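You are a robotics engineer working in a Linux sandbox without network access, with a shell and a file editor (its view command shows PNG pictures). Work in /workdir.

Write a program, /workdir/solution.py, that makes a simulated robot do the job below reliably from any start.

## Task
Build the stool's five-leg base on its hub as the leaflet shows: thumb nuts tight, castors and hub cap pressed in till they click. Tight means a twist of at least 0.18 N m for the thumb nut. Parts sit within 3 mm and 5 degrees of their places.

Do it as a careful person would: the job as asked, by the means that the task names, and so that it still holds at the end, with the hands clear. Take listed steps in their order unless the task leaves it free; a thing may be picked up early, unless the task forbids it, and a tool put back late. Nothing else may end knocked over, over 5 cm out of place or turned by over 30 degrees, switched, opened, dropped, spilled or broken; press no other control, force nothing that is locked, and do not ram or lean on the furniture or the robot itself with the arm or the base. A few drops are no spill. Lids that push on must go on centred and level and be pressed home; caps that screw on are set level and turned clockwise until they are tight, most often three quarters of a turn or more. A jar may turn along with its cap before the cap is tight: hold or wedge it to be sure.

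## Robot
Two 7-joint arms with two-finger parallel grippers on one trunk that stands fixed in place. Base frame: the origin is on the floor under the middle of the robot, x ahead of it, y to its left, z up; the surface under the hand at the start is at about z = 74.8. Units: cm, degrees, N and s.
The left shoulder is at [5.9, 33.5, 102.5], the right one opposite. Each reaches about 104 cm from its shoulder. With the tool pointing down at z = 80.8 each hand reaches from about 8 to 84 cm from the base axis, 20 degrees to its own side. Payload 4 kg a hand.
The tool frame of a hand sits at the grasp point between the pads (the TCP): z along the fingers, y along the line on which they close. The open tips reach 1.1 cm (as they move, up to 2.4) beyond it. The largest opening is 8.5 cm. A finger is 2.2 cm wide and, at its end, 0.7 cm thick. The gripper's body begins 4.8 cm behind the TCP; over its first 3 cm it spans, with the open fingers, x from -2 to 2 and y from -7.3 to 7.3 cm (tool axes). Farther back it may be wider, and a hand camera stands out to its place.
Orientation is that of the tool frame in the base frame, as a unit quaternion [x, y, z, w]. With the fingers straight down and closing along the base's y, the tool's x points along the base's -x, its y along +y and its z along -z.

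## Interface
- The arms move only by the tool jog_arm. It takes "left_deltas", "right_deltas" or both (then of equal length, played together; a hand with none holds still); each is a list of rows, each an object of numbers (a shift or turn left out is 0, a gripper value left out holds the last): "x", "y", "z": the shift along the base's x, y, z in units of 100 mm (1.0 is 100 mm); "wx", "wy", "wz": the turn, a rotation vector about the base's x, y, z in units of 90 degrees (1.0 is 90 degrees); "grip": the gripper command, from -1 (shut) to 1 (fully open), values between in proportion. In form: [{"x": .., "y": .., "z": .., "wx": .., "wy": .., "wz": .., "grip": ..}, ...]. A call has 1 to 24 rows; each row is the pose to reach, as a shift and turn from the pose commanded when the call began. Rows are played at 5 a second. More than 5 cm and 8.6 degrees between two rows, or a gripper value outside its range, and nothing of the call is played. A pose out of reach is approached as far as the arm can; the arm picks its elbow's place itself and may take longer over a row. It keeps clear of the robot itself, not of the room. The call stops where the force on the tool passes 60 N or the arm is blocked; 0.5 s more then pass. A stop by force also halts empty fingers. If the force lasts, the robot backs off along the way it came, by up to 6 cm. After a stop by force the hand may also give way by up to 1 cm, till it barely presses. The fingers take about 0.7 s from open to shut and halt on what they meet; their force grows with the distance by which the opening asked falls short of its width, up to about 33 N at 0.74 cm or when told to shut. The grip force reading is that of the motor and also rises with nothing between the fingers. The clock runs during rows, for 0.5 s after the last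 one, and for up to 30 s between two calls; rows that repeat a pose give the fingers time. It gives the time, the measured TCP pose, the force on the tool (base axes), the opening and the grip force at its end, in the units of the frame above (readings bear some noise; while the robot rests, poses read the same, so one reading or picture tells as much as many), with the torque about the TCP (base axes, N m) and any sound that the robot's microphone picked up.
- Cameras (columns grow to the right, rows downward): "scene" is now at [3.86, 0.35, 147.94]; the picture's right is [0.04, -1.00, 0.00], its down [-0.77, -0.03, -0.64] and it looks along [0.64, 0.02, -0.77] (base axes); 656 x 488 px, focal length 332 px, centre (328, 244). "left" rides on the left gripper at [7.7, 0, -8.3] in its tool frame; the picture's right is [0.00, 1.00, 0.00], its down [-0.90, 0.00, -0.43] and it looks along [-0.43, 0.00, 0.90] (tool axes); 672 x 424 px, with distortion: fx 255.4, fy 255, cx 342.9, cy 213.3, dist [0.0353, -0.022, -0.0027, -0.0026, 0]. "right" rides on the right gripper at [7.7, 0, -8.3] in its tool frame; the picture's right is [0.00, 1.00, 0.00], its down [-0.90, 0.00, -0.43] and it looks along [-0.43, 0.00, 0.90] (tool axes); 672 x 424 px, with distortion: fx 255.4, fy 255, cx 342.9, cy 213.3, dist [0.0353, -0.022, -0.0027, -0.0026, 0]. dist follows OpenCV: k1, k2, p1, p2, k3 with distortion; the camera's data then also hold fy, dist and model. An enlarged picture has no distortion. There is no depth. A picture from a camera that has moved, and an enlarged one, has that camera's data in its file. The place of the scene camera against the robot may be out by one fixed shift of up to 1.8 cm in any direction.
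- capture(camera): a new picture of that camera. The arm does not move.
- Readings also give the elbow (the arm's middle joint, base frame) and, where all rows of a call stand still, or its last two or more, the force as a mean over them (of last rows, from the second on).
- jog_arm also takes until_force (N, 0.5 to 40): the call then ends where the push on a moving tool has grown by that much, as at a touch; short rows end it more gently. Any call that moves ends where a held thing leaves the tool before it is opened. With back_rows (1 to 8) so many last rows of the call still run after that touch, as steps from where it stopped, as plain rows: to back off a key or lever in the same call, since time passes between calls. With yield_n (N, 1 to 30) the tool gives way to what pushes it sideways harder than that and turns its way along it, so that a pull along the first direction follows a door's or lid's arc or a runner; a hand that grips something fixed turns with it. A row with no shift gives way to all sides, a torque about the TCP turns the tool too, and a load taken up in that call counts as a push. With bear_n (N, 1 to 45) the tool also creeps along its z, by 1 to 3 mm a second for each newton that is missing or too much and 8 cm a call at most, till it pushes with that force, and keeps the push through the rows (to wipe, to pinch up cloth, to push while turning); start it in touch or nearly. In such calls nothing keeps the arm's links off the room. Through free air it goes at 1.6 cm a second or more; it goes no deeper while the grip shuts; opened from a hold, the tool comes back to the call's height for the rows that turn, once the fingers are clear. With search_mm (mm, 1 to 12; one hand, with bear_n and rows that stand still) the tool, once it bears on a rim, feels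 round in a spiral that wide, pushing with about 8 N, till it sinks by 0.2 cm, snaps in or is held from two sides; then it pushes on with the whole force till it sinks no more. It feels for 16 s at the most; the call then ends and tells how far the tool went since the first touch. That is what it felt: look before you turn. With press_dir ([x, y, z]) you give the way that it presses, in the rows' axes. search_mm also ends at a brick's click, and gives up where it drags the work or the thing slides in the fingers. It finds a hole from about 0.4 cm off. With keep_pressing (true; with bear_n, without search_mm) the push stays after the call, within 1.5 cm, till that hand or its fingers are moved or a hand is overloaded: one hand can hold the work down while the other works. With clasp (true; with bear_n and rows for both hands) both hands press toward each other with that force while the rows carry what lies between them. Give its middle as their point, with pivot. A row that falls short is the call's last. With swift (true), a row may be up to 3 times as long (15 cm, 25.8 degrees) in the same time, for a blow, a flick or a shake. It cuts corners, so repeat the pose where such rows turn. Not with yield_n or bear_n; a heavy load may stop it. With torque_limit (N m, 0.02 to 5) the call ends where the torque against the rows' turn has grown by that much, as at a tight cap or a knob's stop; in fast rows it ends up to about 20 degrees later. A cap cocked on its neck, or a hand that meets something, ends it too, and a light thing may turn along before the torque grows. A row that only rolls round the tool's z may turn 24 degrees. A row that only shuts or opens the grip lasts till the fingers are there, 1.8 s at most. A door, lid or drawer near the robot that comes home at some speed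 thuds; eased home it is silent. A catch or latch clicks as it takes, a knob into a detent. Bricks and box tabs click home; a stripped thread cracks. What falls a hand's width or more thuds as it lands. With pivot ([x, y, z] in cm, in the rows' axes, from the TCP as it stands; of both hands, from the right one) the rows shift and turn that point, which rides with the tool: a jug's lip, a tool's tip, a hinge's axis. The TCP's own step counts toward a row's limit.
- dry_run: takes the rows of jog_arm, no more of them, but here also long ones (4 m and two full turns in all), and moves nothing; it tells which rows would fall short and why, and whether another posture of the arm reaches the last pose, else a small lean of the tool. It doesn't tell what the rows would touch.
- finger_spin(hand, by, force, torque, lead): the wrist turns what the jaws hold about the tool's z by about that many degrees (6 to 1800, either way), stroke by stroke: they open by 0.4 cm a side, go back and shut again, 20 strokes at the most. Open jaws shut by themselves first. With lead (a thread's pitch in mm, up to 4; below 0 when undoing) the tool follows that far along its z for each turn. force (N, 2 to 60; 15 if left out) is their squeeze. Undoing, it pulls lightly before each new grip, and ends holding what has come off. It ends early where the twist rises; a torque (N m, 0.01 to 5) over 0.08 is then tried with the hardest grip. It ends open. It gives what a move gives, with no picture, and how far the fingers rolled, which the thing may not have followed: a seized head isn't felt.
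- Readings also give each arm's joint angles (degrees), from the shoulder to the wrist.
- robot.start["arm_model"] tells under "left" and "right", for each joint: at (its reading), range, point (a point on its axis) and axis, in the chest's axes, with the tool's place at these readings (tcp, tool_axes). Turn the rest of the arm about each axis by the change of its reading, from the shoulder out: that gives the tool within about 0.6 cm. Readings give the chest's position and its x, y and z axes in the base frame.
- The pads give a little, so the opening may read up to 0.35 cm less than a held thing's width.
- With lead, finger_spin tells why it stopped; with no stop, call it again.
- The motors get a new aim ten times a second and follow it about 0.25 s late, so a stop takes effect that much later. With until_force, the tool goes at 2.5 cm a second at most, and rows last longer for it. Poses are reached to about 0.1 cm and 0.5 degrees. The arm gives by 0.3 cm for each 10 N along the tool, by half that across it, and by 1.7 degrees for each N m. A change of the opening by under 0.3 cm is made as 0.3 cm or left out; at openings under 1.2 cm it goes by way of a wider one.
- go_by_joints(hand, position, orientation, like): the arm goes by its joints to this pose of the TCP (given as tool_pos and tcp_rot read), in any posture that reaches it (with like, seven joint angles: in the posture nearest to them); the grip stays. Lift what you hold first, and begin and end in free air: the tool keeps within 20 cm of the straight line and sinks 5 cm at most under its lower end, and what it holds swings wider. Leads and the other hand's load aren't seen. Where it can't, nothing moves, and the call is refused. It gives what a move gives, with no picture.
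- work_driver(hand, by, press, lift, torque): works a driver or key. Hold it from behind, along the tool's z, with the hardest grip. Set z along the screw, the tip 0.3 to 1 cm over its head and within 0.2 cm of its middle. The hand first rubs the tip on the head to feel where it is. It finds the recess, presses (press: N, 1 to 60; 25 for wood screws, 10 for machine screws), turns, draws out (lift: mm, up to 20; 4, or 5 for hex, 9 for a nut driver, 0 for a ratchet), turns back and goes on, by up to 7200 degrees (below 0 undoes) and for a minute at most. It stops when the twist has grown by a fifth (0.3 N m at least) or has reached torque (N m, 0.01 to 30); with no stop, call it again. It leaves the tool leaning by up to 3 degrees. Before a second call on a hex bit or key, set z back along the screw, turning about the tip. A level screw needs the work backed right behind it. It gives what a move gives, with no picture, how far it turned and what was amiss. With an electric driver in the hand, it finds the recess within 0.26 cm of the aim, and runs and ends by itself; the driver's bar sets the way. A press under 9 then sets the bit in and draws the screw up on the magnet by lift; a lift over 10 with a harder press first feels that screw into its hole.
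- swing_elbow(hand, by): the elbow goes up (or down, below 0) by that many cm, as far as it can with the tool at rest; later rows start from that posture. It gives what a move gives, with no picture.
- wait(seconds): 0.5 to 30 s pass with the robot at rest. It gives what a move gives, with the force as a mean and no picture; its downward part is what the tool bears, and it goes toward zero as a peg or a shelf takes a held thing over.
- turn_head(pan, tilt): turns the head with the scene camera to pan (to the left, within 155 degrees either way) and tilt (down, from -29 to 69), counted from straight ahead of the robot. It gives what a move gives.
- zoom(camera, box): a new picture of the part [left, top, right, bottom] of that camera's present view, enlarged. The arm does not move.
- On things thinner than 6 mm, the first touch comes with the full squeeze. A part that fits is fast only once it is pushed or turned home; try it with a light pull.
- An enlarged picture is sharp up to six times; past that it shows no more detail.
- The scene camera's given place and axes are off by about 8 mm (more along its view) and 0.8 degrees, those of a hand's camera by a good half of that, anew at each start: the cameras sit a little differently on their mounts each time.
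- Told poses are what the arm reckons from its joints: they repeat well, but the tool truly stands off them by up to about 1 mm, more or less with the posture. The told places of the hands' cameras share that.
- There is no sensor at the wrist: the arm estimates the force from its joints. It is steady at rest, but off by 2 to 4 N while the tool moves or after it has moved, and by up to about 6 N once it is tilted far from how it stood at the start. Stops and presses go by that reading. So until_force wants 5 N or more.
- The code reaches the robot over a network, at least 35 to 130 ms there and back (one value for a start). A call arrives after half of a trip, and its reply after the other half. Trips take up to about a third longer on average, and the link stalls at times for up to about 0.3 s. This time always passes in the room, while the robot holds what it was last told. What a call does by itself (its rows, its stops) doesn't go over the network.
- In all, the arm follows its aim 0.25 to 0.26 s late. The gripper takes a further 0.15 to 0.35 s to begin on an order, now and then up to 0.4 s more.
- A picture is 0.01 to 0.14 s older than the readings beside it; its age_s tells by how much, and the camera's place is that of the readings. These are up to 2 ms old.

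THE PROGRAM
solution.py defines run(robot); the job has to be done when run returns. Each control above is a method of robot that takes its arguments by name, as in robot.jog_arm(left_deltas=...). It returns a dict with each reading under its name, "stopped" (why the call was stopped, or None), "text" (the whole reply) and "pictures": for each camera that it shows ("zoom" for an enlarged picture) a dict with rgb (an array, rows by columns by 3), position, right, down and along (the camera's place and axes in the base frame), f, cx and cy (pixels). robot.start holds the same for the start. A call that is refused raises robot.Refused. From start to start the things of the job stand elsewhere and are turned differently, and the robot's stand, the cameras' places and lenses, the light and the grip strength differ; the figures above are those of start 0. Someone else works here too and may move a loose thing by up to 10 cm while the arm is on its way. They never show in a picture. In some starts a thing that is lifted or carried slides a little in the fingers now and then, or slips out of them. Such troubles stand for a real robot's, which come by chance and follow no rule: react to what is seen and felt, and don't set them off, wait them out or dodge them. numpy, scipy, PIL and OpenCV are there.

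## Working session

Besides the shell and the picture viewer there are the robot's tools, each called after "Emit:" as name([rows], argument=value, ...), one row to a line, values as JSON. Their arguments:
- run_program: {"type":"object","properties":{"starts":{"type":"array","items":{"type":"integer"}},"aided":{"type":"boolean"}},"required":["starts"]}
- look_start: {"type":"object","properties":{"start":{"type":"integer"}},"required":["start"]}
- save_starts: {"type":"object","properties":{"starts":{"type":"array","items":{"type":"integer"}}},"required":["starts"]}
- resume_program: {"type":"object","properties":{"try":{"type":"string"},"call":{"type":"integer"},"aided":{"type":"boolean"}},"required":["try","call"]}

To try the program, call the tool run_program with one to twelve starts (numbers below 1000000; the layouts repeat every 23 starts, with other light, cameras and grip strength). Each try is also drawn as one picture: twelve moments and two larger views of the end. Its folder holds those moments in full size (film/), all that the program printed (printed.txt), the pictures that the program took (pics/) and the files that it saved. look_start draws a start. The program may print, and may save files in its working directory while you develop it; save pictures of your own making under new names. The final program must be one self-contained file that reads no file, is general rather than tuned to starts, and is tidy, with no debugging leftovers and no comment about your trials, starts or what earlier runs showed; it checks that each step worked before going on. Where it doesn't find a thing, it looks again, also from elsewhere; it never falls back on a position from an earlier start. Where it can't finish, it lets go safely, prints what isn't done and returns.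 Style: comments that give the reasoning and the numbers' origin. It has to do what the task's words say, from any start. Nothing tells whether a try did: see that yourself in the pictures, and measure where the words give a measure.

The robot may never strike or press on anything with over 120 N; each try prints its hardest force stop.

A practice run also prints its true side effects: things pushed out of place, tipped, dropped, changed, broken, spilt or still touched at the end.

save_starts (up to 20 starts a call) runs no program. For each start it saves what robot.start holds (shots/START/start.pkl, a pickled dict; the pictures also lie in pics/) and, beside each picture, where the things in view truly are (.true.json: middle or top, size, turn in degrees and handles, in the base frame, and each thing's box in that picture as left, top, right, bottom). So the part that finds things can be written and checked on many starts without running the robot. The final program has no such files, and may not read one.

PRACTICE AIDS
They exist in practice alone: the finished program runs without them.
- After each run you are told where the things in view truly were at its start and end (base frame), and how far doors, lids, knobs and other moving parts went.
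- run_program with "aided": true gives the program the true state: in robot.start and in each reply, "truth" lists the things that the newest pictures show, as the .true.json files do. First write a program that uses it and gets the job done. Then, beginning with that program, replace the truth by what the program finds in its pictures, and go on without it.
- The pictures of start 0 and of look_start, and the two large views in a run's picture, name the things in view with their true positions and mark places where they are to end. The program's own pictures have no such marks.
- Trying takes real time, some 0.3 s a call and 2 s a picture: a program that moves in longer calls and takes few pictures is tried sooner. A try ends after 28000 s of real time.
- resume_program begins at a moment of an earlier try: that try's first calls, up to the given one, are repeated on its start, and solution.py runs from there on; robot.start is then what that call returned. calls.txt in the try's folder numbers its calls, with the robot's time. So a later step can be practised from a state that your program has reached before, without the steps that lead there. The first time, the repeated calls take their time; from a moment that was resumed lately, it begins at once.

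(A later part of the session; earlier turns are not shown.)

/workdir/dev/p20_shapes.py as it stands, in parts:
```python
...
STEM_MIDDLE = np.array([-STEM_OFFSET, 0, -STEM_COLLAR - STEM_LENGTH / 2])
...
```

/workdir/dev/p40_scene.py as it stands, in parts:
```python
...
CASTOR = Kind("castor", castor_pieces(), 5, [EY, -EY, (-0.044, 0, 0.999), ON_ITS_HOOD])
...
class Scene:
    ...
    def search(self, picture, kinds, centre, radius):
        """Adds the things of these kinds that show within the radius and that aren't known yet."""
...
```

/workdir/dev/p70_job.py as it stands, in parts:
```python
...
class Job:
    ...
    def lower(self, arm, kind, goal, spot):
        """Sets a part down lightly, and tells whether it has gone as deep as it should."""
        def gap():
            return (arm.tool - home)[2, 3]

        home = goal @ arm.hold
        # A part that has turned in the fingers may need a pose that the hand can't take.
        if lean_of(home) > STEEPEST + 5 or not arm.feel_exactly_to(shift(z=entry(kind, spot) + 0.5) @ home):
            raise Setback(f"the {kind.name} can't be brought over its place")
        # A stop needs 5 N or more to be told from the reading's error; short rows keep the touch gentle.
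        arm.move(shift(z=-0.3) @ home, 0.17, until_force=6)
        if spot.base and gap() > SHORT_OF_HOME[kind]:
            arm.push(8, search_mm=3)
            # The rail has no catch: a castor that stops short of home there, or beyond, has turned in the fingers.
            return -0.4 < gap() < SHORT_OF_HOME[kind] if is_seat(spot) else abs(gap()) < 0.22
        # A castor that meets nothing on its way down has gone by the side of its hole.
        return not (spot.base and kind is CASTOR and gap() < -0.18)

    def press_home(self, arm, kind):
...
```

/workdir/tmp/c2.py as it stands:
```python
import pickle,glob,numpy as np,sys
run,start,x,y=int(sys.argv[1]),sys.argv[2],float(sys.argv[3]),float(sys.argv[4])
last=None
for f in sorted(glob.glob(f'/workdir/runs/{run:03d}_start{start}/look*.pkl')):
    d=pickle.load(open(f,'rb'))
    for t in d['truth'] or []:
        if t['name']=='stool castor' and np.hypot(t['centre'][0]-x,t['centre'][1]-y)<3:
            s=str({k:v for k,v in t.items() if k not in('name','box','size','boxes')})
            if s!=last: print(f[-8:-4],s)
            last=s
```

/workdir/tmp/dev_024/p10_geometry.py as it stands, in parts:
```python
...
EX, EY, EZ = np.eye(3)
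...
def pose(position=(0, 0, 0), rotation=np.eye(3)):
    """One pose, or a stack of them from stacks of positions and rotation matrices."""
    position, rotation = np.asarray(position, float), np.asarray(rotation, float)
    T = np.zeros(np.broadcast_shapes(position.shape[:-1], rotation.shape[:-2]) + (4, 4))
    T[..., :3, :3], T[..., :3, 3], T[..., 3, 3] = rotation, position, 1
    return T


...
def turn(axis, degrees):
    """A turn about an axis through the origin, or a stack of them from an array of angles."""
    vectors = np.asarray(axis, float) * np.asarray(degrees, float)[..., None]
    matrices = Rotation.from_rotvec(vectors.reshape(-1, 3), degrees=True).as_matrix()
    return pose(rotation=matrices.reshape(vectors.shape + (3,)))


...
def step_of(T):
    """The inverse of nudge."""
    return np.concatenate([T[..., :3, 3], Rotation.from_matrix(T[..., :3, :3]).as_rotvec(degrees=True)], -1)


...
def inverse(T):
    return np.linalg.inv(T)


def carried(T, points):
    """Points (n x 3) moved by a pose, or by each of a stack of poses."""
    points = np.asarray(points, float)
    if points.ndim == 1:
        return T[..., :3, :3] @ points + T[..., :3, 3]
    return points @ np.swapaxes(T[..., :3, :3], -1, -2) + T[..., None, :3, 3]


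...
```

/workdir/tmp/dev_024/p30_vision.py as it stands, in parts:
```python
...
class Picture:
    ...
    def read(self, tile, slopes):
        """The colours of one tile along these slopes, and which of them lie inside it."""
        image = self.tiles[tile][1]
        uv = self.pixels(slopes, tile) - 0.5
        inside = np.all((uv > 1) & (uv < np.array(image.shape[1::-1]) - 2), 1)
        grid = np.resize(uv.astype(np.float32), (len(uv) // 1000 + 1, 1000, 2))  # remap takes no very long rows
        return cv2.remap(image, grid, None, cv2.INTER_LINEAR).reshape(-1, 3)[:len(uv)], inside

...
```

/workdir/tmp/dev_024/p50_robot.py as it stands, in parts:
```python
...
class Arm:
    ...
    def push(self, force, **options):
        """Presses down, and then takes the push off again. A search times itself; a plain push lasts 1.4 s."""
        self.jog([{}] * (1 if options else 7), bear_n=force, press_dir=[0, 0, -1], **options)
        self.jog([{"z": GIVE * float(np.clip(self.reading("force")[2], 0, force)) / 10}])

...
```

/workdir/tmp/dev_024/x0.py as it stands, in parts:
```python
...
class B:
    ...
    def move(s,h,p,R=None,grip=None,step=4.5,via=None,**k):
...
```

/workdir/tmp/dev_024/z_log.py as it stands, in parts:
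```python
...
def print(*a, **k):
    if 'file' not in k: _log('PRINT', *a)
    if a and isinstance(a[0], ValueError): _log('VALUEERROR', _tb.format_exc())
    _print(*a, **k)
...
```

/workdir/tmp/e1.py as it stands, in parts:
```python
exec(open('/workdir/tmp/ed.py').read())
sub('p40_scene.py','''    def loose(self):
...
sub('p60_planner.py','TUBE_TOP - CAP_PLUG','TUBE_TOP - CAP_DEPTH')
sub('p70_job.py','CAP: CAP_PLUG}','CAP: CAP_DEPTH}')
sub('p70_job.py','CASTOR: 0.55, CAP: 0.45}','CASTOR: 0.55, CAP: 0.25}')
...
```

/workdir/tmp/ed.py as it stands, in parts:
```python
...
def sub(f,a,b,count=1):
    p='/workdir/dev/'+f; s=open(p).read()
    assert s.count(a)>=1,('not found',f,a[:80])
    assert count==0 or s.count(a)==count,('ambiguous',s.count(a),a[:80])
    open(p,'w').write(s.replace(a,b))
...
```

Emit:
run_program(starts=[120,121,122,123,124,125,126,127,128], aided=true)

```text
start 120: the program ran to its end; ended at 2337 s after 899 calls; force stops 0; side effects: none; picture: runs/026_start120/film.png
truly, at the start (base frame, cm): stool leg middle [46.9, 26.8, 75.2], turned -100.0 degrees; stool leg middle [53.5, 32.3, 75.2], turned -88.0 degrees; stool leg middle [61.6, 31.4, 75.2], turned -94.0 degrees; stool leg middle [67.6, 27.4, 75.2], turned -93.0 degrees; stool leg middle [87.5, 25.6, 75.2], turned -7.0 degrees; clamp ring middle [52.1, -39.1, 76.2], turned -69.0 degrees; thumb nut middle [67.0, -35.4, 76.0], turned 28.0 degrees; stool castor middle [44.8, -15.3, 76.5], turned 104.0 degrees; thumb nut middle [48.7, -22.0, 76.0], turned -167.0 degrees; stool castor middle [46.6, -3.5, 77.4], turned -180.0 degrees; thumb nut middle [66.2, -30.0, 76.0], turned 57.0 degrees; stool castor middle [58.9, -20.1, 76.2], turned -150.0 degrees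; thumb nut middle [76.6, -16.5, 75.2], turned 117.0 degrees; stool castor middle [62.1, -8.8, 77.4], turned 68.0 degrees; thumb nut middle [68.4, -49.2, 75.2], turned -84.0 degrees; stool castor middle [82.1, -23.9, 76.2], turned 117.0 degrees
truly, at the end (base frame, cm): stool leg middle [63.6, 10.4, 78.8], turned 72.0 degrees; stool leg middle [71.5, -0.5, 78.8], turned 0.0 degrees; stool leg middle [50.8, -7.2, 78.8], turned -144.0 degrees; stool leg middle [50.7, 6.2, 78.8], turned 144.0 degrees; stool leg middle [63.6, -11.4, 78.8], turned -72.0 degrees; clamp ring middle [60.0, -0.5, 80.6], turned -90.0 degrees; thumb nut middle [61.6, -5.4, 81.6], turned 35.0 degrees; stool castor middle [44.2, -12.0, 81.4], turned -144.0 degrees; thumb nut middle [55.8, -3.5, 81.6], turned 129.0 degrees; stool castor middle [66.1, 18.1, 81.4], turned 71.0 degrees; thumb nut middle [55.8, 2.6, 81.6], turned 11.0 degrees; stool castor middle [44.2, 11.0, 81.4], turned 145.0 degrees; thumb nut middle [65.2, -0.5, 81.6], turned 93.0 degrees; stool castor middle [66.1, -19.1, 81.4], turned -72.0 degrees; thumb nut middle [61.6, 4.5, 81.6], turned -81.0 degrees; stool castor middle [79.6, -0.5, 81.4], turned 0.0 degrees
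The base is built.

start 121: the program ran to its end; ended at 2392 s after 921 calls; force stops 0; side effects: none; picture: runs/026_start121/film.png
truly, at the start (base frame, cm): stool leg middle [31.3, 25.6, 75.2], turned -91.0 degrees; stool leg middle [38.3, 31.8, 75.2], turned -77.0 degrees; stool leg middle [45.2, 34.6, 75.2], turned -93.0 degrees; stool leg middle [59.1, 32.3, 75.2], turned 102.0 degrees; stool leg middle [62.0, 13.6, 75.2], turned -105.0 degrees; clamp ring middle [36.9, -38.6, 76.2], turned -69.0 degrees; thumb nut middle [61.0, -18.1, 75.2], turned 68.0 degrees; stool castor middle [54.6, -11.6, 77.4], turned 76.0 degrees; thumb nut middle [67.4, -23.0, 75.2], turned -162.0 degrees; stool castor middle [29.0, -16.4, 76.2], turned -45.0 degrees; thumb nut middle [64.9, -9.4, 75.2], turned -79.0 degrees; stool castor middle [51.9, -49.8, 76.2], turned 155.0 degrees; thumb nut middle [80.1, -24.5, 75.2], turned 16.0 degrees; stool castor middle [43.4, -12.3, 77.4], turned 111.0 degrees; thumb nut middle [79.6, -31.4, 75.2], turned -123.0 degrees; stool castor middle [42.2, -20.2, 76.2], turned -134.0 degrees
truly, at the end (base frame, cm): stool leg middle [48.6, -11.4, 78.8], turned -72.0 degrees; stool leg middle [35.7, -7.2, 78.8], turned -144.0 degrees; stool leg middle [48.6, 10.3, 78.8], turned 72.0 degrees; stool leg middle [35.8, 6.3, 78.8], turned 144.0 degrees; stool leg middle [56.4, -0.5, 78.8], turned 0.0 degrees; clamp ring middle [45.1, -0.5, 80.6], turned -90.0 degrees; thumb nut middle [46.6, -5.4, 81.6], turned 75.0 degrees; stool castor middle [29.2, -12.0, 81.4], turned -144.0 degrees; thumb nut middle [40.8, -3.6, 81.6], turned -75.0 degrees; stool castor middle [29.2, 11.0, 81.4], turned 144.0 degrees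; thumb nut middle [50.2, -0.5, 81.6], turned -78.0 degrees; stool castor middle [64.5, -0.4, 81.4], turned 0.0 degrees; thumb nut middle [40.8, 2.6, 81.6], turned 22.0 degrees; stool castor middle [51.1, -19.1, 81.4], turned -72.0 degrees; thumb nut middle [46.6, 4.4, 81.6], turned -176.0 degrees; stool castor middle [51.1, 18.0, 81.4], turned 71.0 degrees
the left arm fell short of a pose
the left arm fell short of a pose
the left arm fell short of a pose; it is set down to be taken anew
a part slipped out of the fingers
a part slipped out of the fingers
The base is built.

start 122: the program ran to its end; ended at 2451 s after 925 calls; force stops 0; side effects: none; picture: runs/026_start122/film.png
truly, at the start (base frame, cm): stool leg middle [44.6, 33.7, 75.2], turned 76.0 degrees; stool leg middle [51.8, 51.0, 75.2], turned -89.0 degrees; stool leg middle [57.0, 47.8, 75.2], turned -92.0 degrees; stool leg middle [65.7, 52.3, 75.2], turned -114.0 degrees; stool leg middle [78.4, 54.6, 75.2], turned -128.0 degrees; clamp ring middle [51.9, -21.3, 76.2], turned -72.0 degrees; thumb nut middle [66.7, -33.4, 75.2], turned 166.0 degrees; stool castor middle [69.8, 9.3, 77.4], turned -30.0 degrees; thumb nut middle [73.7, -36.3, 75.2], turned -157.0 degrees; stool castor middle [43.5, 14.2, 77.3], turned -136.0 degrees; thumb nut middle [45.0, -1.0, 75.2], turned -75.0 degrees; stool castor middle [75.5, -15.2, 77.0], turned 124.0 degrees; thumb nut middle [63.9, -27.2, 76.0], turned 123.0 degrees; stool castor middle [68.6, 23.9, 77.4], turned 167.0 degrees; thumb nut middle [71.6, -0.5, 75.2], turned -118.0 degrees; stool castor middle [79.4, -4.0, 76.4], turned 21.0 degrees
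truly, at the end (base frame, cm): stool leg middle [50.7, 21.2, 78.8], turned 144.0 degrees; stool leg middle [63.6, 3.6, 78.8], turned -72.0 degrees; stool leg middle [50.8, 7.8, 78.8], turned -144.0 degrees; stool leg middle [63.6, 25.3, 78.8], turned 72.0 degrees; stool leg middle [71.5, 14.5, 78.8], turned 0.0 degrees; clamp ring middle [60.1, 14.5, 80.6], turned -18.0 degrees; thumb nut middle [55.8, 17.6, 81.6], turned 162.0 degrees; stool castor middle [66.1, -4.1, 81.4], turned -71.0 degrees; thumb nut middle [61.6, 19.4, 81.6], turned -151.0 degrees; stool castor middle [66.1, 33.0, 81.4], turned 71.0 degrees; thumb nut middle [55.8, 11.4, 81.6], turned -169.0 degrees; stool castor middle [44.2, 26.0, 81.4], turned 144.0 degrees; thumb nut middle [61.6, 9.6, 81.6], turned 37.0 degrees; stool castor middle [44.3, 3.0, 81.4], turned -144.0 degrees; thumb nut middle [65.2, 14.5, 81.6], turned 23.0 degrees; stool castor middle [79.6, 14.4, 81.4], turned 0.0 degrees
the right arm fell short of a pose
The base is built.

start 123: the program ran to its end; ended at 2325 s after 867 calls; force stops 0; side effects: none; picture: runs/026_start123/film.png
truly, at the start (base frame, cm): stool leg middle [37.2, 29.9, 75.2], turned -85.0 degrees; stool leg middle [44.1, 36.0, 75.2], turned -93.0 degrees; stool leg middle [55.0, 37.2, 75.2], turned -86.0 degrees; stool leg middle [62.6, 37.2, 75.2], turned -87.0 degrees; stool leg middle [64.4, 21.1, 75.2], turned 23.0 degrees; clamp ring middle [41.3, -35.2, 76.2], turned -65.0 degrees; thumb nut middle [43.5, -53.4, 75.2], turned -93.0 degrees; stool castor middle [49.2, -14.1, 77.4], turned -59.0 degrees; thumb nut middle [37.6, -16.7, 75.2], turned 84.0 degrees; stool castor middle [66.9, -12.4, 76.8],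 turned 57.0 degrees; thumb nut middle [62.8, -31.3, 76.0], turned -127.0 degrees; stool castor middle [41.2, -4.2, 77.4], turned 14.0 degrees; thumb nut middle [54.4, -50.0, 75.2], turned 100.0 degrees; stool castor middle [55.9, -30.6, 77.0], turned -176.0 degrees; thumb nut middle [73.0, -0.7, 75.2], turned 115.0 degrees; stool castor middle [61.6, 0.3, 77.4], turned -73.0 degrees
truly, at the end (base frame, cm): stool leg middle [40.7, -7.3, 78.8], turned -144.0 degrees; stool leg middle [40.7, 6.3, 78.8], turned 144.0 degrees; stool leg middle [61.5, -0.5, 78.8], turned 0.0 degrees; stool leg middle [53.6, -11.4, 78.8], turned -72.0 degrees; stool leg middle [53.6, 10.4, 78.8], turned 72.0 degrees; clamp ring middle [49.9, -0.5, 80.6], turned -90.0 degrees; thumb nut middle [51.6, 4.5, 81.6], turned -72.0 degrees; stool castor middle [34.1, 11.0, 81.4], turned 144.0 degrees; thumb nut middle [45.8, -3.5, 81.6], turned 71.0 degrees; stool castor middle [69.6, -0.5, 81.4], turned 1.0 degrees; thumb nut middle [51.6, -5.4, 81.6], turned -83.0 degrees; stool castor middle [34.1, -12.0, 81.4], turned -144.0 degrees; thumb nut middle [45.8, 2.6, 81.6], turned 4.0 degrees; stool castor middle [56.1, 18.1, 81.4], turned 72.0 degrees; thumb nut middle [55.2, -0.5, 81.6], turned -105.0 degrees; stool castor middle [56.0, -19.1, 81.4], turned -73.0 degrees
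The base is built.

start 124: the program ran to its end; ended at 2411 s after 885 calls; force stops 0; side effects: none; picture: runs/026_start124/film.png
truly, at the start (base frame, cm): stool leg middle [38.9, 22.8, 75.2], turned -84.0 degrees; stool leg middle [45.2, 28.8, 75.2], turned 89.0 degrees; stool leg middle [53.2, 30.6, 75.2], turned -96.0 degrees; stool leg middle [64.7, 37.0, 75.2], turned -62.0 degrees; stool leg middle [74.4, 29.2, 75.2], turned 84.0 degrees; clamp ring middle [46.2, -38.0, 76.2], turned -70.0 degrees; thumb nut middle [84.2, -32.7, 75.2], turned -9.0 degrees; stool castor middle [44.4, -23.7, 78.1], turned -41.0 degrees; thumb nut middle [75.6, -18.0, 75.2], turned -25.0 degrees; stool castor middle [64.7, -10.6, 77.4], turned 87.0 degrees; thumb nut middle [67.3, -17.9, 75.2], turned 111.0 degrees; stool castor middle [79.5, -46.4, 76.2], turned 38.0 degrees; thumb nut middle [60.6, -28.3, 76.0], turned -98.0 degrees; stool castor middle [54.6, -9.1, 77.4], turned 52.0 degrees; thumb nut middle [68.7, -39.2, 76.0], turned 141.0 degrees; stool castor middle [66.3, -1.2, 77.4], turned 51.0 degrees
truly, at the end (base frame, cm): stool leg middle [58.6, -11.4, 78.8], turned -72.0 degrees; stool leg middle [58.6, 10.4, 78.8], turned 72.0 degrees; stool leg middle [45.8, 6.3, 78.8], turned 144.0 degrees; stool leg middle [45.8, -7.3, 78.8], turned -144.0 degrees; stool leg middle [66.5, -0.5, 78.8], turned 0.0 degrees; clamp ring middle [55.1, -0.5, 80.6], turned 54.0 degrees; thumb nut middle [50.8, 2.6, 81.6], turned -180.0 degrees; stool castor middle [39.2, 11.0, 81.4], turned 144.0 degrees; thumb nut middle [56.6, 4.5, 81.6], turned -100.0 degrees; stool castor middle [61.1, 18.1, 81.4], turned 72.0 degrees; thumb nut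 middle [56.6, -5.4, 81.6], turned 38.0 degrees; stool castor middle [74.6, -0.5, 81.4], turned 1.0 degrees; thumb nut middle [60.2, -0.5, 81.6], turned -8.0 degrees; stool castor middle [61.1, -19.1, 81.4], turned -72.0 degrees; thumb nut middle [50.8, -3.5, 81.6], turned 109.0 degrees; stool castor middle [39.2, -12.0, 81.4], turned -144.0 degrees
The base is built.

start 125: the program ran to its end; ended at 2797 s after 1096 calls; force stops 0; side effects: none; picture: runs/026_start125/film.png
truly, at the start (base frame, cm): stool leg middle [43.3, 27.9, 75.2], turned -90.0 degrees; stool leg middle [50.2, 33.9, 75.2], turned -102.0 degrees; stool leg middle [54.6, 19.3, 75.2], turned -3.0 degrees; stool leg middle [62.6, 32.2, 75.2], turned 73.0 degrees; stool leg middle [82.7, 39.7, 75.2], turned 8.0 degrees; clamp ring middle [51.6, -35.9, 76.2], turned -64.0 degrees; thumb nut middle [47.7, -15.7, 75.2], turned 152.0 degrees; stool castor middle [49.7, 7.5, 77.4], turned 104.0 degrees; thumb nut middle [70.5, -14.1, 75.2], turned 107.0 degrees; stool castor middle [67.2, -37.4, 77.0], turned 34.0 degrees; thumb nut middle [81.4, -22.3, 75.2], turned -88.0 degrees; stool castor middle [58.5, -9.2, 77.4], turned 53.0 degrees; thumb nut middle [86.2, -35.5, 75.2], turned 37.0 degrees; stool castor middle [48.9, -1.9, 77.4], turned -152.0 degrees; thumb nut middle [67.3, -28.9, 76.0], turned 160.0 degrees; stool castor middle [67.6, -20.9, 76.9], turned -116.0 degrees
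truly, at the end (base frame, cm): stool leg middle [50.8, 6.2, 78.8], turned 144.0 degrees; stool leg middle [71.5, -0.5, 78.8], turned 0.0 degrees; stool leg middle [63.6, 10.5, 78.8], turned 72.0 degrees; stool leg middle [50.8, -7.3, 78.8], turned -144.0 degrees; stool leg middle [63.6, -11.4, 78.8], turned -72.0 degrees; clamp ring middle [60.0, -0.4, 80.6], turned 54.0 degrees; thumb nut middle [65.2, -0.5, 81.6], turned -94.0 degrees; stool castor middle [66.1, -19.1, 81.4], turned -72.0 degrees; thumb nut middle [55.8, -3.5, 81.6], turned 169.0 degrees; stool castor middle [79.6, -0.5, 81.4], turned 0.0 degrees; thumb nut middle [55.8, 2.6, 81.6], turned -16.0 degrees; stool castor middle [44.2, 11.0, 81.4], turned 144.0 degrees; thumb nut middle [61.6, 4.5, 81.6], turned 160.0 degrees; stool castor middle [44.2, -12.0, 81.4], turned -146.0 degrees; thumb nut middle [61.6, -5.4, 81.6], turned -99.0 degrees; stool castor middle [66.1, 18.2, 81.4], turned 72.0 degrees
the left arm fell short of a pose
the castor doesn't go in; it is set down to be taken anew
a part slipped out of the fingers
a part slipped out of the fingers
The base is built.

start 126: the program ran to its end; ended at 2439 s after 938 calls; force stops 0; side effects: none; picture: runs/026_start126/film.png
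truly, at the start (base frame, cm): stool leg middle [45.0, 24.3, 75.2], turned -100.0 degrees; stool leg middle [53.3, 40.5, 75.2], turned -104.0 degrees; stool leg middle [60.3, 30.3, 75.2], turned -92.0 degrees; stool leg middle [78.6, 19.6, 75.2], turned -79.0 degrees; stool leg middle [67.7, 28.6, 75.2], turned -98.0 degrees; clamp ring middle [51.6, -37.1, 76.2], turned -71.0 degrees; thumb nut middle [76.3, -30.4, 76.0], turned -41.0 degrees; stool castor middle [63.7, -11.1, 77.4], turned -153.0 degrees; thumb nut middle [82.0, -49.5, 75.2], turned 54.0 degrees; stool castor middle [44.3, -6.7, 77.4], turned 122.0 degrees; thumb nut middle [47.5, -18.8, 75.2], turned -80.0 degrees; stool castor middle [77.3, -5.5, 76.2], turned 83.0 degrees; thumb nut middle [70.4, -33.8, 76.0], turned -139.0 degrees; stool castor middle [66.4, -20.9, 76.9], turned -128.0 degrees; thumb nut middle [68.0, -40.4, 76.0], turned 123.0 degrees; stool castor middle [69.3, 2.7, 77.4], turned -19.0 degrees
truly, at the end (base frame, cm): stool leg middle [50.8, 6.2, 78.8], turned 144.0 degrees; stool leg middle [71.5, -0.5, 78.8], turned 0.0 degrees; stool leg middle [50.7, -7.2, 78.8], turned -144.0 degrees; stool leg middle [63.5, -11.4, 78.8], turned -72.0 degrees; stool leg middle [63.6, 10.4, 78.8], turned 72.0 degrees; clamp ring middle [60.0, -0.6, 80.6], turned -18.0 degrees; thumb nut middle [61.6, 4.4, 81.6], turned 160.0 degrees; stool castor middle [44.2, 11.0, 81.4], turned 144.0 degrees; thumb nut middle [65.2, -0.5, 81.6], turned -23.0 degrees; stool castor middle [66.1, 18.1, 81.4], turned 72.0 degrees; thumb nut middle [55.8, -3.6, 81.6], turned -101.0 degrees; stool castor middle [79.6, -0.6, 81.4], turned 0.0 degrees; thumb nut middle [61.6, -5.4, 81.6], turned -104.0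 degrees; stool castor middle [66.0, -19.1, 81.4], turned -72.0 degrees; thumb nut middle [55.8, 2.6, 81.6], turned -158.0 degrees; stool castor middle [44.1, -12.0, 81.4], turned -144.0 degrees
a part slipped out of the fingers
a part slipped out of the fingers
The base is built.

start 127: the program ran to its end; ended at 2380 s after 846 calls; force stops 0; side effects: none; picture: runs/026_start127/film.png
truly, at the start (base frame, cm): stool leg middle [34.6, 38.4, 75.2], turned 90.0 degrees; stool leg middle [41.6, 27.0, 75.2], turned 79.0 degrees; stool leg middle [48.0, 30.1, 75.2], turned 90.0 degrees; stool leg middle [55.7, 25.0, 75.2], turned -95.0 degrees; stool leg middle [68.6, 33.0, 75.2], turned -176.0 degrees; clamp ring middle [41.3, -39.7, 76.2], turned -73.0 degrees; thumb nut middle [65.7, -19.5, 75.2], turned -46.0 degrees; stool castor middle [49.8, -17.8, 77.4], turned -14.0 degrees; thumb nut middle [74.4, -41.7, 75.2], turned -32.0 degrees; stool castor middle [41.8, -10.5, 77.4], turned -155.0 degrees; thumb nut middle [60.2, -22.7, 75.3], turned -134.0 degrees; stool castor middle [58.6, -5.6, 77.4], turned 148.0 degrees; thumb nut middle [36.1, -22.6, 75.2], turned 89.0 degrees; stool castor middle [56.6, -31.7, 78.1], turned 59.0 degrees; thumb nut middle [48.8, -26.0, 75.2], turned -39.0 degrees; stool castor middle [68.7, -11.3, 76.4], turned -115.0 degrees
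truly, at the end (base frame, cm): stool leg middle [61.5, -5.5, 78.8], turned 0.0 degrees; stool leg middle [53.6, 5.5, 78.8], turned 72.0 degrees; stool leg middle [40.8, -12.2, 78.8], turned -144.0 degrees; stool leg middle [40.7, 1.2, 78.8], turned 144.0 degrees; stool leg middle [53.5, -16.5, 78.8], turned -73.0 degrees; clamp ring middle [50.0, -5.5, 80.6], turned -90.0 degrees; thumb nut middle [51.6, -10.4, 81.6], turned -163.0 degrees; stool castor middle [56.0, -24.2, 81.4], turned -73.0 degrees; thumb nut middle [51.6, -0.5, 81.6], turned -20.0 degrees; stool castor middle [34.2, -16.9, 81.4], turned -145.0 degrees; thumb nut middle [55.2, -5.5, 81.6], turned 5.0 degrees; stool castor middle [56.1, 13.1, 81.4], turned 69.0 degrees; thumb nut middle [45.8, -2.4, 81.6], turned 59.0 degrees; stool castor middle [69.6, -5.4, 81.4], turned 3.0 degrees; thumb nut middle [45.8, -8.5, 81.6], turned 92.0 degrees; stool castor middle [34.2, 5.9, 81.4], turned 144.0 degrees
The base is built.

start 128: the program ran to its end; ended at 2412 s after 952 calls; force stops 0; side effects: none; picture: runs/026_start128/film.png
truly, at the start (base frame, cm): stool leg middle [31.8, 37.7, 75.2], turned 102.0 degrees; stool leg middle [32.0, 18.8, 75.2], turned -89.0 degrees; stool leg middle [39.7, 20.3, 75.2], turned -85.0 degrees; stool leg middle [60.0, 28.6, 75.2], turned -167.0 degrees; stool leg middle [54.5, 13.2, 75.2], turned 160.0 degrees; clamp ring middle [34.9, -42.2, 76.2], turned -75.0 degrees; thumb nut middle [56.7, -12.4, 75.2], turned 170.0 degrees; stool castor middle [52.9, -34.3, 77.0], turned -128.0 degrees; thumb nut middle [27.3, -25.9, 75.2], turned -6.0 degrees; stool castor middle [46.2, -14.2, 77.4], turned 81.0 degrees; thumb nut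 middle [46.9, -32.8, 76.0], turned -36.0 degrees; stool castor middle [27.6, -20.8, 76.5], turned -162.0 degrees; thumb nut middle [72.0, -38.6, 75.2], turned -73.0 degrees; stool castor middle [35.8, -23.9, 76.2], turned 89.0 degrees; thumb nut middle [50.9, -53.5, 75.2], turned 99.0 degrees; stool castor middle [62.0, 2.4, 76.2], turned 56.0 degrees
truly, at the end (base frame, cm): stool leg middle [43.6, -16.4, 78.8], turned -72.0 degrees; stool leg middle [30.7, 1.2, 78.8], turned 144.0 degrees; stool leg middle [30.7, -12.3, 78.8], turned -144.0 degrees; stool leg middle [51.5, -5.5, 78.8], turned 0.0 degrees; stool leg middle [43.6, 5.5, 78.8], turned 72.0 degrees; clamp ring middle [40.1, -5.4, 80.6], turned -18.0 degrees; thumb nut middle [45.2, -5.5, 81.6], turned 66.0 degrees; stool castor middle [24.2, 6.0, 81.4], turned 143.0 degrees; thumb nut middle [41.6, -10.4, 81.6], turned -23.0 degrees; stool castor middle [46.1, -24.1, 81.4], turned -71.0 degrees; thumb nut middle [35.8, -8.5, 81.6], turned 173.0 degrees; stool castor middle [59.6, -5.5, 81.4], turned 0.0 degrees; thumb nut middle [41.6, -0.5, 81.6], turned 51.0 degrees; stool castor middle [46.0, 13.2, 81.4], turned 72.0 degrees; thumb nut middle [35.8, -2.4, 81.6], turned 114.0 degrees; stool castor middle [24.2, -17.1, 81.4], turned -144.0 degrees
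a part slipped out of the fingers
a part slipped out of the fingers
a part slipped out of the fingers
a part slipped out of the fingers
The base is built.
```

```bash
cd /workdir; for s in 121 125 126 128; do echo == $s; grep -E "TRANSFER|PRINT|heard thud|stopped stopped.*left" runs/026_start$s/log.txt | grep -B2 -A1 "PRINT" | grep -v "^--" | sed -E 's/ t[0-9]+ +/ /; s/ +/ /g; s/\[ /[/g; s/stopped stopped//' | cut -c1-130 | grep -v -E "built|snap" | awk '/TRANSFER/{t=$0;next} /PRINT a part/{next} {if(t)print t; t=""; print}'; done
```

```text
== 121
#114 TRANSFER left castor[43.3 -12.3 77.5]/90 e0.87 -> kit[53. -24. 80.] c7.0 w4.3+2.0 lean 30/64
#135 PRINT the left arm fell short of a pose
#139 PRINT the left arm fell short of a pose
#206 TRANSFER left castor[42.1 -20.2 76.3]/90 e0.88 -> kit[33. -26. 80.] c12.4 w4.6+2.0 lean 30/60
#217 PRINT the left arm fell short of a pose; it is set down to be taken anew
#219  in row 15 (left hand): the held thing left the tool; the commanded pose is now the measured one {}
#237 TRANSFER left leg[61.9 13.5 75.3]/0 e0.91 -> hub[41. 3. 78.] c-1.3 w3.0+2.0 lean 0/0
#246  in row 4 (left hand): the held thing left the tool; the commanded pose is now the measured one {}
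== 125
#173 TRANSFER right thumb nut[47.7 -15.7 75.2]/180 e0.88 -> free[57. 42. 75.] c11.1 w1.4+2.0 lean 30/60
#184 PRINT the left arm fell short of a pose
#184 TRANSFER left thumb nut[47.7 -15.7 75.2]/180 e0.88 -> free[58. 42. 75.] c15.1 w2.6+0.8 lean 60/30
#288  in row 1 (left hand): it sank and bears again, or is held from two sides; the commanded pose is now the measured one {'the l
#301 TRANSFER right castor[67.8 -21.1 76.7]/98 e0.70 -> kit[75. -24. 80.] c9.5 w4.4+0.8 lean 44/61
#335 PRINT the castor doesn't go in; it is set down to be taken anew
#365 TRANSFER right leg[54.6 19.4 75.2]/0 e0.88 -> hub[62. 5. 78.] c-0.6 w3.0+2.0 lean 15/15
#375  in row 4 (right hand): the held thing left the tool; the commanded pose is now the measured one {}
#469 TRANSFER left leg[50.3 34. 75.2]/0 e0.92 -> hub[65. -0. 78.] c-0.3 w3.0+2.0 lean 15/15
#479  in row 7 (left hand): the held thing left the tool; the commanded pose is now the measured one {}
== 126
#729 TRANSFER right castor[54.7 -51.9 76.2]/90 e0.70 -> kit[78. -24. 80.] c5.9 w4.8+2.0 lean 45/45
#739  in row 4 (right hand): the held thing left the tool; the commanded pose is now the measured one {}
#783 TRANSFER right castor[77.7 -23.9 78.6]/3 e0.89 -> leg[80. -1. 83.] c1.6 w4.4+2.0 lean 27/30
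#793  in row 5 (right hand): the held thing left the tool; the commanded pose is now the measured one {}
== 128
#346 TRANSFER right leg[54.5 13.1 75.2]/0 e0.94 -> hub[42. -1. 78.] c-1.0 w2.9+2.0 lean 0/0
#355  in row 5 (right hand): the held thing left the tool; the commanded pose is now the measured one {}
#463 TRANSFER right clamp ring[35. -42.3 76.1]/7 e0.62 -> hub[40. -6. 80.] c0.3 w5.7+2.0 lean 7/0
#473  in row 5 (right hand): the held thing left the tool; the commanded pose is now the measured one {}
#503 TRANSFER right clamp ring[35.1 -42.3 76.2]/7 e0.64 -> hub[40. -6. 80.] c0.3 w5.7+2.0 lean 7/0
#513  in row 13 (right hand): the held thing left the tool; the commanded pose is now the measured one {}
#899 TRANSFER right hub cap[53. -44.2 75.7]/0 e0.88 -> hub[40. -6. 81.] c-1.1 w4.7+2.0 lean 0/0
#908  in row 7 (right hand): the held thing left the tool; the commanded pose is now the measured one {}
```

```bash
cd /workdir; grep -E "TRANSFER.*castor.*-> leg" -A8 runs/026_start127/log.txt | grep -E "TRANSFER|in hand|lower|sits|heard" | sed -E 's/ t[0-9]+ +/ /; s/ +/ /g; s/\[ /[/g' | cut -c1-150 | head -32; python tmp/c2.py 26 127 56 13;python tmp/c2.py 26 127 69.6 -5.4; grep -E "calibrated" runs/026_start127/log.txt
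```

```text
#626 TRANSFER right castor[57.1 -29.9 78.5]/3 e0.79 -> leg[56. -24. 83.] c-1.4 w4.4+2.0 lean 3/0
#637 in hand [0.02 -0.08 0.06 -0.06 0.13 -0.41] goal [-0.11 -0.06 -0. ] true[0.11 0.19 0.05]/1
#640 lower True [-0.03 -0. 0.13 -0.15 -0.16 -0.34] F [-1.2, 1.6, 0.1]
#641 heard snap
#646 sits True e0.87 [-0.06 -0.05 -0. ] 1.2 true[0.12 0.12 0.01]/0
#655 TRANSFER right castor[49.7 -29.9 78.5]/3 e0.79 -> leg[34. -17. 83.] c-1.2 w4.4+2.0 lean 3/0
#666 in hand [-0.02 -0.04 0.01 -0.16 0.64 -0.54] goal [-0.07 0.08 0. ] true[0.29 0.12 0.06]/0
#669 lower True [0.01 -0.02 0.07 0.06 0.31 0.14] F [-0.7, 0.9, -1.8]
#670 heard snap
#675 sits True e0.55 [0.02 0.03 0.05] 1.1 true[0.32 0.14 0.01]/0
#680 TRANSFER right castor[43.2 -31.6 78.5]/3 e0.82 -> leg[34. 6. 83.] c-1.1 w4.4+2.0 lean 3/0
#691 in hand [0.03 -0.03 -0.02 -0.45 -0.09 0.82] goal [0.03 -0.07 -0. ] true[0.18 -0.06 0.05]/1
#694 lower True [-0.01 -0.05 0.15 -0.16 0.31 -0.05] F [0.0, 1.2, -1.3]
#695 heard snap
#700 sits True e0.51 [0.02 -0.03 0.09] 1.1 true[0.24 -0.07 0.01]/0
#705 TRANSFER right castor[65.5 -28.5 78.5]/3 e0.92 -> leg[70. -6. 83.] c0.4 w4.4+2.0 lean 12/15
#717 in hand [-0.1 -0.03 -0.07 -0.16 -0. -0.87] goal [0.03 0.02 0. ] true[0.02 -0.07 0.09]/1
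#722 lower True [-0.05 0.07 0.13 0.18 -1.22 3.48] F [-0.9, 1.6, 5.0]
#723 heard snap
#728 sits True e0.92 [-0. 0.11 0.01] 3.1 true[-0.01 0.09 0.01]/0
#733 TRANSFER right castor[64.8 -43.9 76.9]/90 e0.85 -> kit[68. -30. 80.] c3.5 w4.8+2.0 lean 45/45
#760 TRANSFER right castor[68. -29.5 78.5]/3 e0.79 -> leg[56. 13. 83.] c0.4 w4.4+2.0 lean 3/0
#771 in hand [-0.1 -0.09 0.74 -1.33 -0. -0.87] goal [-0.03 0.05 -0.01] true[0.12 -0.01 0.18]/2
#776 lower True [0.08 -0.18 -0.05 -0.04 2.36 -1.6 ] F [2.6, -4.6, 5.4]
#779 heard snap
#784 sits True e0.77 [0.13 -0.05 -0.01] 3.4 true[0.18 -0.16 0.01]/0
#787 sits True e0.84 [0.05 -0.04 -0.01] 0.2 true[0.19 0.13 0.06]/0
#787 sits True e0.67 [-0.01 -0.12 -0.04] 0.8 true[0.09 0. 0.06]/0
0771 {'centre': [56.0, 13.1, 84.8], 'yaw': 72.0, 'tilt': 2, 'foot_top_z': [81.2, 88.3]}
0784 {'centre': [56.1, 13.1, 81.4], 'yaw': 69.0, 'tilt': 0, 'foot_top_z': [78.0, 84.9]}
0717 {'centre': [69.4, -5.5, 85.4], 'yaw': 1.0, 'tilt': 1, 'foot_top_z': [81.9, 88.8]}
0728 {'centre': [69.6, -5.4, 81.4], 'yaw': 3.0, 'tilt': 0, 'foot_top_z': [78.0, 84.9]}
#35 t65 calibrated right [-0.02 -0.11 -0.47  0.49  0.23 -0.36] [0. 0. 0.] [49.88 -5.53 77.54  0.   -0.    0.05]
#60 t120 calibrated left [-0.06  0.21 -0.6  -0.15 -0.17 -0.39] [-0.12 -0.07 -0.11] [49.88 -5.53 77.54  0.   -0.    0.05]
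```

```bash
cd /workdir; cat > tmp/c5.py <<'E'
import glob,re,numpy as np,sys
A=[]
for f in sorted(glob.glob('/workdir/runs/02[1-9]_start*/log.txt')):
    cur=None
    for l in open(f):
        if 'TRANSFER' in l: cur=l if re.search(r'castor.*-> (stool )?leg',l) else None
        if cur and ' lower ' in l:
            v=np.array(re.search(r'\[(.*?)\]',l)[1].split(),float); A.append((f.split('/')[-2],l.split()[0],'True' in l,v))
V=np.array([a[3] for a in A]); print(len(A),sum(not a[2] for a in A))
for a in A:
    if np.abs(a[3][3:]).max()>1.5 or not a[2]: print(a[0],a[1],a[2],a[3])
E
python tmp/c5.py; grep -h calibrated runs/026_start*/log.txt | cut -c1-150; for s in 120 121 122 123 124 125 126 127 128; do grep -E "sits" runs/026_start$s/log.txt | tail -14 | grep -o "true\[.*\]" | tr -d 'true[]' | awk '{x+=$1;y+=$2;z+=$3;n++} END{printf "%.2f %.2f %.2f\n",x/n,y/n,z/n}'; done
```

```text
228 3
022_start50 #611 True [ 0.05 -0.07  0.04  0.81  1.9   0.07]
022_start50 #989 False [-0.29 -0.05  0.61  0.9   1.2  -0.23]
022_start54 #587 True [-0.03  0.05  0.22 -0.15  0.36 -1.64]
022_start57 #716 True [ 0.06  0.04  0.18 -1.96  0.59 -0.76]
024_start104 #890 True [-0.04 -0.01  0.15 -0.82  1.68 -0.21]
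024_start73 #524 False [-0.14  0.07  0.63 -0.28  0.06  1.82]
024_start73 #533 False [-0.12  0.12  0.55 -0.37  0.95  1.68]
026_start120 #748 True [ 0.15 -0.07  0.08  0.19  2.61 -0.89]
026_start127 #722 True [-0.05  0.07  0.13  0.18 -1.22  3.48]
026_start127 #776 True [ 0.08 -0.18 -0.05 -0.04  2.36 -1.6 ]
#38 t80 calibrated right [ 0.24  0.09 -0.75 -0.05 -0.51  0.01] [0. 0. 0.] [60.03 -0.54 77.57  0.    0.    0.08]
#64 t136 calibrated left [ 0.39 -0.08  0.    0.31  0.55  0.08] [ 0.07 -0.02 -0.07] [60.03 -0.54 77.57  0.    0.    0.08]
#37 t79 calibrated left [-0.05 -0.13 -0.59 -0.23 -0.13 -0.29] [0. 0. 0.] [44.9  -0.52 77.73  0.   -0.    0.06]
#62 t130 calibrated right [ 0.55  0.14 -0.31  0.36 -0.34  0.  ] [-0.14 -0.01  0.15] [44.9  -0.52 77.73  0.   -0.    0.06]
#36 t72 calibrated left [ 0.18 -0.38  0.5   0.08 -0.49 -0.02] [0. 0. 0.] [60.17 14.53 77.7  -0.    0.   -0.06]
#60 t117 calibrated right [-0.21  0.49 -0.31 -0.2  -0.36 -0.5 ] [0.19 0.09 0.14] [60.17 14.53 77.7  -0.    0.   -0.06]
#36 t68 calibrated left [-0.26 -0.55  0.89  0.21  0.25  0.41] [0. 0. 0.] [49.97 -0.4  77.66 -0.   -0.   -0.07]
#61 t114 calibrated right [ 0.4   0.52  0.51 -0.24 -0.22  0.22] [ 0.11  0.11 -0.01] [49.97 -0.4  77.66 -0.   -0.   -0.07]
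#33 t65 calibrated left [ 0.13 -0.38  0.1   0.28 -0.42  0.25] [0. 0. 0.] [55.   -0.49 77.62  0.   -0.   -0.18]
#57 t111 calibrated right [-0.69 -0.38 -0.12 -0.19  0.05 -0.02] [-0.05 -0.03  0.12] [55.   -0.49 77.62  0.   -0.   -0.18]
#34 t68 calibrated right [-0.25  0.   -0.57 -0.24 -0.32  0.25] [0. 0. 0.] [60.01 -0.44 77.6  -0.    0.    0.35]
#60 t125 calibrated left [-0.25  0.23  0.09  0.46 -0.25  0.34] [ 0.05  0.04 -0.07] [60.01 -0.44 77.6  -0.    0.    0.35]
#37 t77 calibrated right [-0.35  0.01  0.01 -0.19  0.19  0.11] [0. 0. 0.] [60.   -0.57 77.57 -0.    0.   -0.09]
#63 t133 calibrated left [-0.29  0.36 -0.06  0.13  0.    0.06] [ 0.04 -0.04 -0.09] [60.   -0.57 77.57 -0.    0.   -0.09]
#35 t65 calibrated right [-0.02 -0.11 -0.47  0.49  0.23 -0.36] [0. 0. 0.] [49.88 -5.53 77.54  0.   -0.    0.05]
#60 t120 calibrated left [-0.06  0.21 -0.6  -0.15 -0.17 -0.39] [-0.12 -0.07 -0.11] [49.88 -5.53 77.54  0.   -0.    0.05]
#36 t67 calibrated right [ 0.17  0.07 -0.77  0.07  0.32 -0.16] [0. 0. 0.] [40.05 -5.53 77.61  0.   -0.    0.16]
#62 t122 calibrated left [0.02 0.08 0.39 0.21 0.49 0.12] [ 0.07  0.03 -0.1 ] [40.05 -5.53 77.61  0.   -0.    0.16]
-0.01 0.04 0.01
0.08 0.02 -0.15
-0.14 -0.04 -0.12
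0.02 -0.06 -0.08
0.02 0.01 -0.04
0.02 -0.05 -0.02
0.00 0.05 0.01
0.12 0.03 0.04
-0.06 0.05 -0.04
```

```bash
cd /workdir; cat > tmp/e2.py <<'E'
exec(open('/workdir/tmp/ed.py').read())
sub('p70_job.py','''            arm.push(8, search_mm=3)
''','''            arm.push(8, search_mm=3)
            if kind is CASTOR:
                # The hand turns as it gives way in the search, so it is turned back about the stem.
                stem = pose(carried(arm.tool @ inverse(arm.hold), STEM_MIDDLE))
                arm.move(stem @ turn(EZ, step_of(home @ inverse(arm.tool))[5]) @ inverse(stem) @ arm.tool)
''')
E
python tmp/e2.py; ./ev.sh 26 121 128 26 230; grep -E "^(13[1-9]|21[3-9]) " runs/026_start121/calls.log | grep -v -E "capture|zoom" | sed -E 's/F\[.*T\[[^]]*\]//' | cut -c1-260
```

```text
#128 lower True [0.03 -0.07 -0.02 0.01 0.13 0.1 ] F [-0.5, 0.7, 1.3]
#132 inspect left castor[42.1 -20.2 76.3]/90 e0.74 -> kit[41. -25. 80.] c6.6 w4.3+1.3 lean 30/64
#135 PRINT the left arm fell short of a pose
#135 inspect left castor[42.1 -20.2 76.3]/90 e0.74 -> kit[40 -26. 80.] c7.4 w4.6+2.0 lean 30/60
#139 PRINT the left arm fell short of a pose
#139 inspect left castor[28.9 -16.5 76.3]/90 e0.42 -> kit[33. -26. 80.] c7.7 w4.4+2.0 lean 30/61
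#144 TRANSFER left castor[29. -16.4 76.3]/90 e0.84 -> kit[33. -26. 80.] c6.2 w4.4+2.0 lean 30/61
#150 between True e0.81 [-0.05 -0.1 0.09] 0.7 true[-0.07 0.11 -0.09]/90
#156 in hand [0.07 -0.05 -0.02 -0.27 0.17 -0.35] goal [-0.01 -0.01 0 ] true[-0.06 0.09 -0.2 ]/0
#159 lower True [-0.01 0.03 0.04 0.04 -0.11 0.09] F [2.6, 1.7, 2.2]
#163 inspect right castor[54.5 -11.6 77.5]/90 e0.40 -> kit[45. -25. 80.] c9.0 w4.3+2.0 lean 30/64
#171 TRANSFER right castor[54.4 -11.6 77.5]/90 e0.72 -> kit[45. -25. 80.] c5.9 w4.3+2.0 lean 30/64
#177 between True e0.54 [0.06 -0.02 0.11] 0.2 true[0.16 -0.1 -0.09]/90
#183 in hand [-0.02 0.02 0 0.21 0.37 0.37] goal [0 0.01 0 ] true[0.25 0.08 -0.14]/0
#186 lower True [0.06 0.04 0.02 -0.32 -0.17 0.23] F [1.4, 1.8, 2.8]
#190 refresh 3s new castor[67.6 -39.6 77.5]/166 e0.13; gone castor[33. -25.5 78.7]
#190 study castor[67.6 -39.6 77.5]/166 e0.13
#195 refresh 1s new castor[65.7 -20.6 77.8]/130 e0.58; gone castor[67.6 -39.6 77.5]
#195 inspect right castor[42.1 -20.2 76.3]/90 e0.74 -> kit[60 -25. 80.] c10.2 w4.6+2.0 lean 30/60
#196 short row 5, 6, 7, 8, 9, 10, 11 (row 5: joint 6, 7 at its end (1 is at the shoulder); short by 0.5 cm and 32.0 degrees; another posture of the arm reaches the last pose)
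#197 short row 5, 6 (row 5: joint 6, 7 at its end (1 is at the shoulder); short by 0.5 cm and 32.0 degrees; another posture of the arm reaches the last pose)
#197 inspect left castor[42.1 -20.2 76.3]/90 e0.74 -> kit[33. -26. 80.] c14.4 w4.6+2.0 lean 30/60
#206 TRANSFER left castor[42.1 -20.2 76.3]/90 e0.88 -> kit[33. -26. 80.] c12.4 w4.6+2.0 lean 30/60
#213 between True e0.86 [0.01 0.01 0.1 ] 1.4 true[0.16 0.05 -0.09]/90
#217 PRINT the left arm fell short of a pose; it is set down to be taken anew
#217 refuge [69.14 32.23 76.33] [0 1. 0.] 30.00000000010846
133 t256 dry_run left 12   {'every row is in reach': ''}
134 t259 jog_arm left 1  grip 5.6 p[43.41, -26.16, 83.77]  w5.56 q[80, 74, -2, 50, 68, 81, 23]  
135 t260 jog_arm left 23  p[43.42, -26.16, 83.77]  w5.56 q[80, 74, -2, 50, 68, 81, 23]  {'left hand out of reach, approached as far as the arm can': 'row 1 (row 1: the arm would meet the other arm; short by 1.1 cm and 0.0 degrees)'}
136 t260 dry_run left 12   {'every row is in reach': ''}
137 t262 jog_arm left 1  grip 6.6 p[43.42, -26.16, 83.77]  w6.55 q[80, 74, -2, 50, 68, 81, 23]  
138 t262 jog_arm left 17  p[43.42, -26.16, 83.77]  w6.55 q[80, 74, -2, 50, 68, 81, 23]  {'left hand out of reach, approached as far as the arm can': 'row 1 (row 1: the arm would meet the other arm; short by 1.1 cm and 0.0 degrees)'}
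139 t266 jog_arm left 16  p[40.51, -21.1, 84.78]  w6.55 q[71, 47, -4, 107, 112, 42, 5]  
214 t404 jog_arm left 1  grip 0.0 p[40.41, -18.69, 79.24]  w4.6 q[63, 45, 5, 102, 42, 7, -57]  
215 t406 jog_arm left 5 {'until_force': 11} p[40.38, -18.69, 80.74]  w4.6 q[62, 43, 2, 101, 42, 9, -56]  
216 t410 jog_arm left 20  p[37.59, -20.85, 87.49]  w4.6 q[23, 47, -40, 95, 5, 20, -56]  
217 t415 jog_arm left 20  p[35.13, -23.25, 86.39]  w4.6 q[10, 70, -54, 87, -22, 32, -75]  
218 t419 jog_arm left 16  p[52.35, 6.84, 85.77]  w4.6 q[-24, 59, -60, 95, 16, 40, -22]  
219 t423 jog_arm left 15  p[67.93, 32.83, 79.85]  w3.49 q[-44, 72, -66, 82, 47, 45, 41] stopped in row 15 (left hand): the held thing left the tool; the commanded pose is now the measured one 
```

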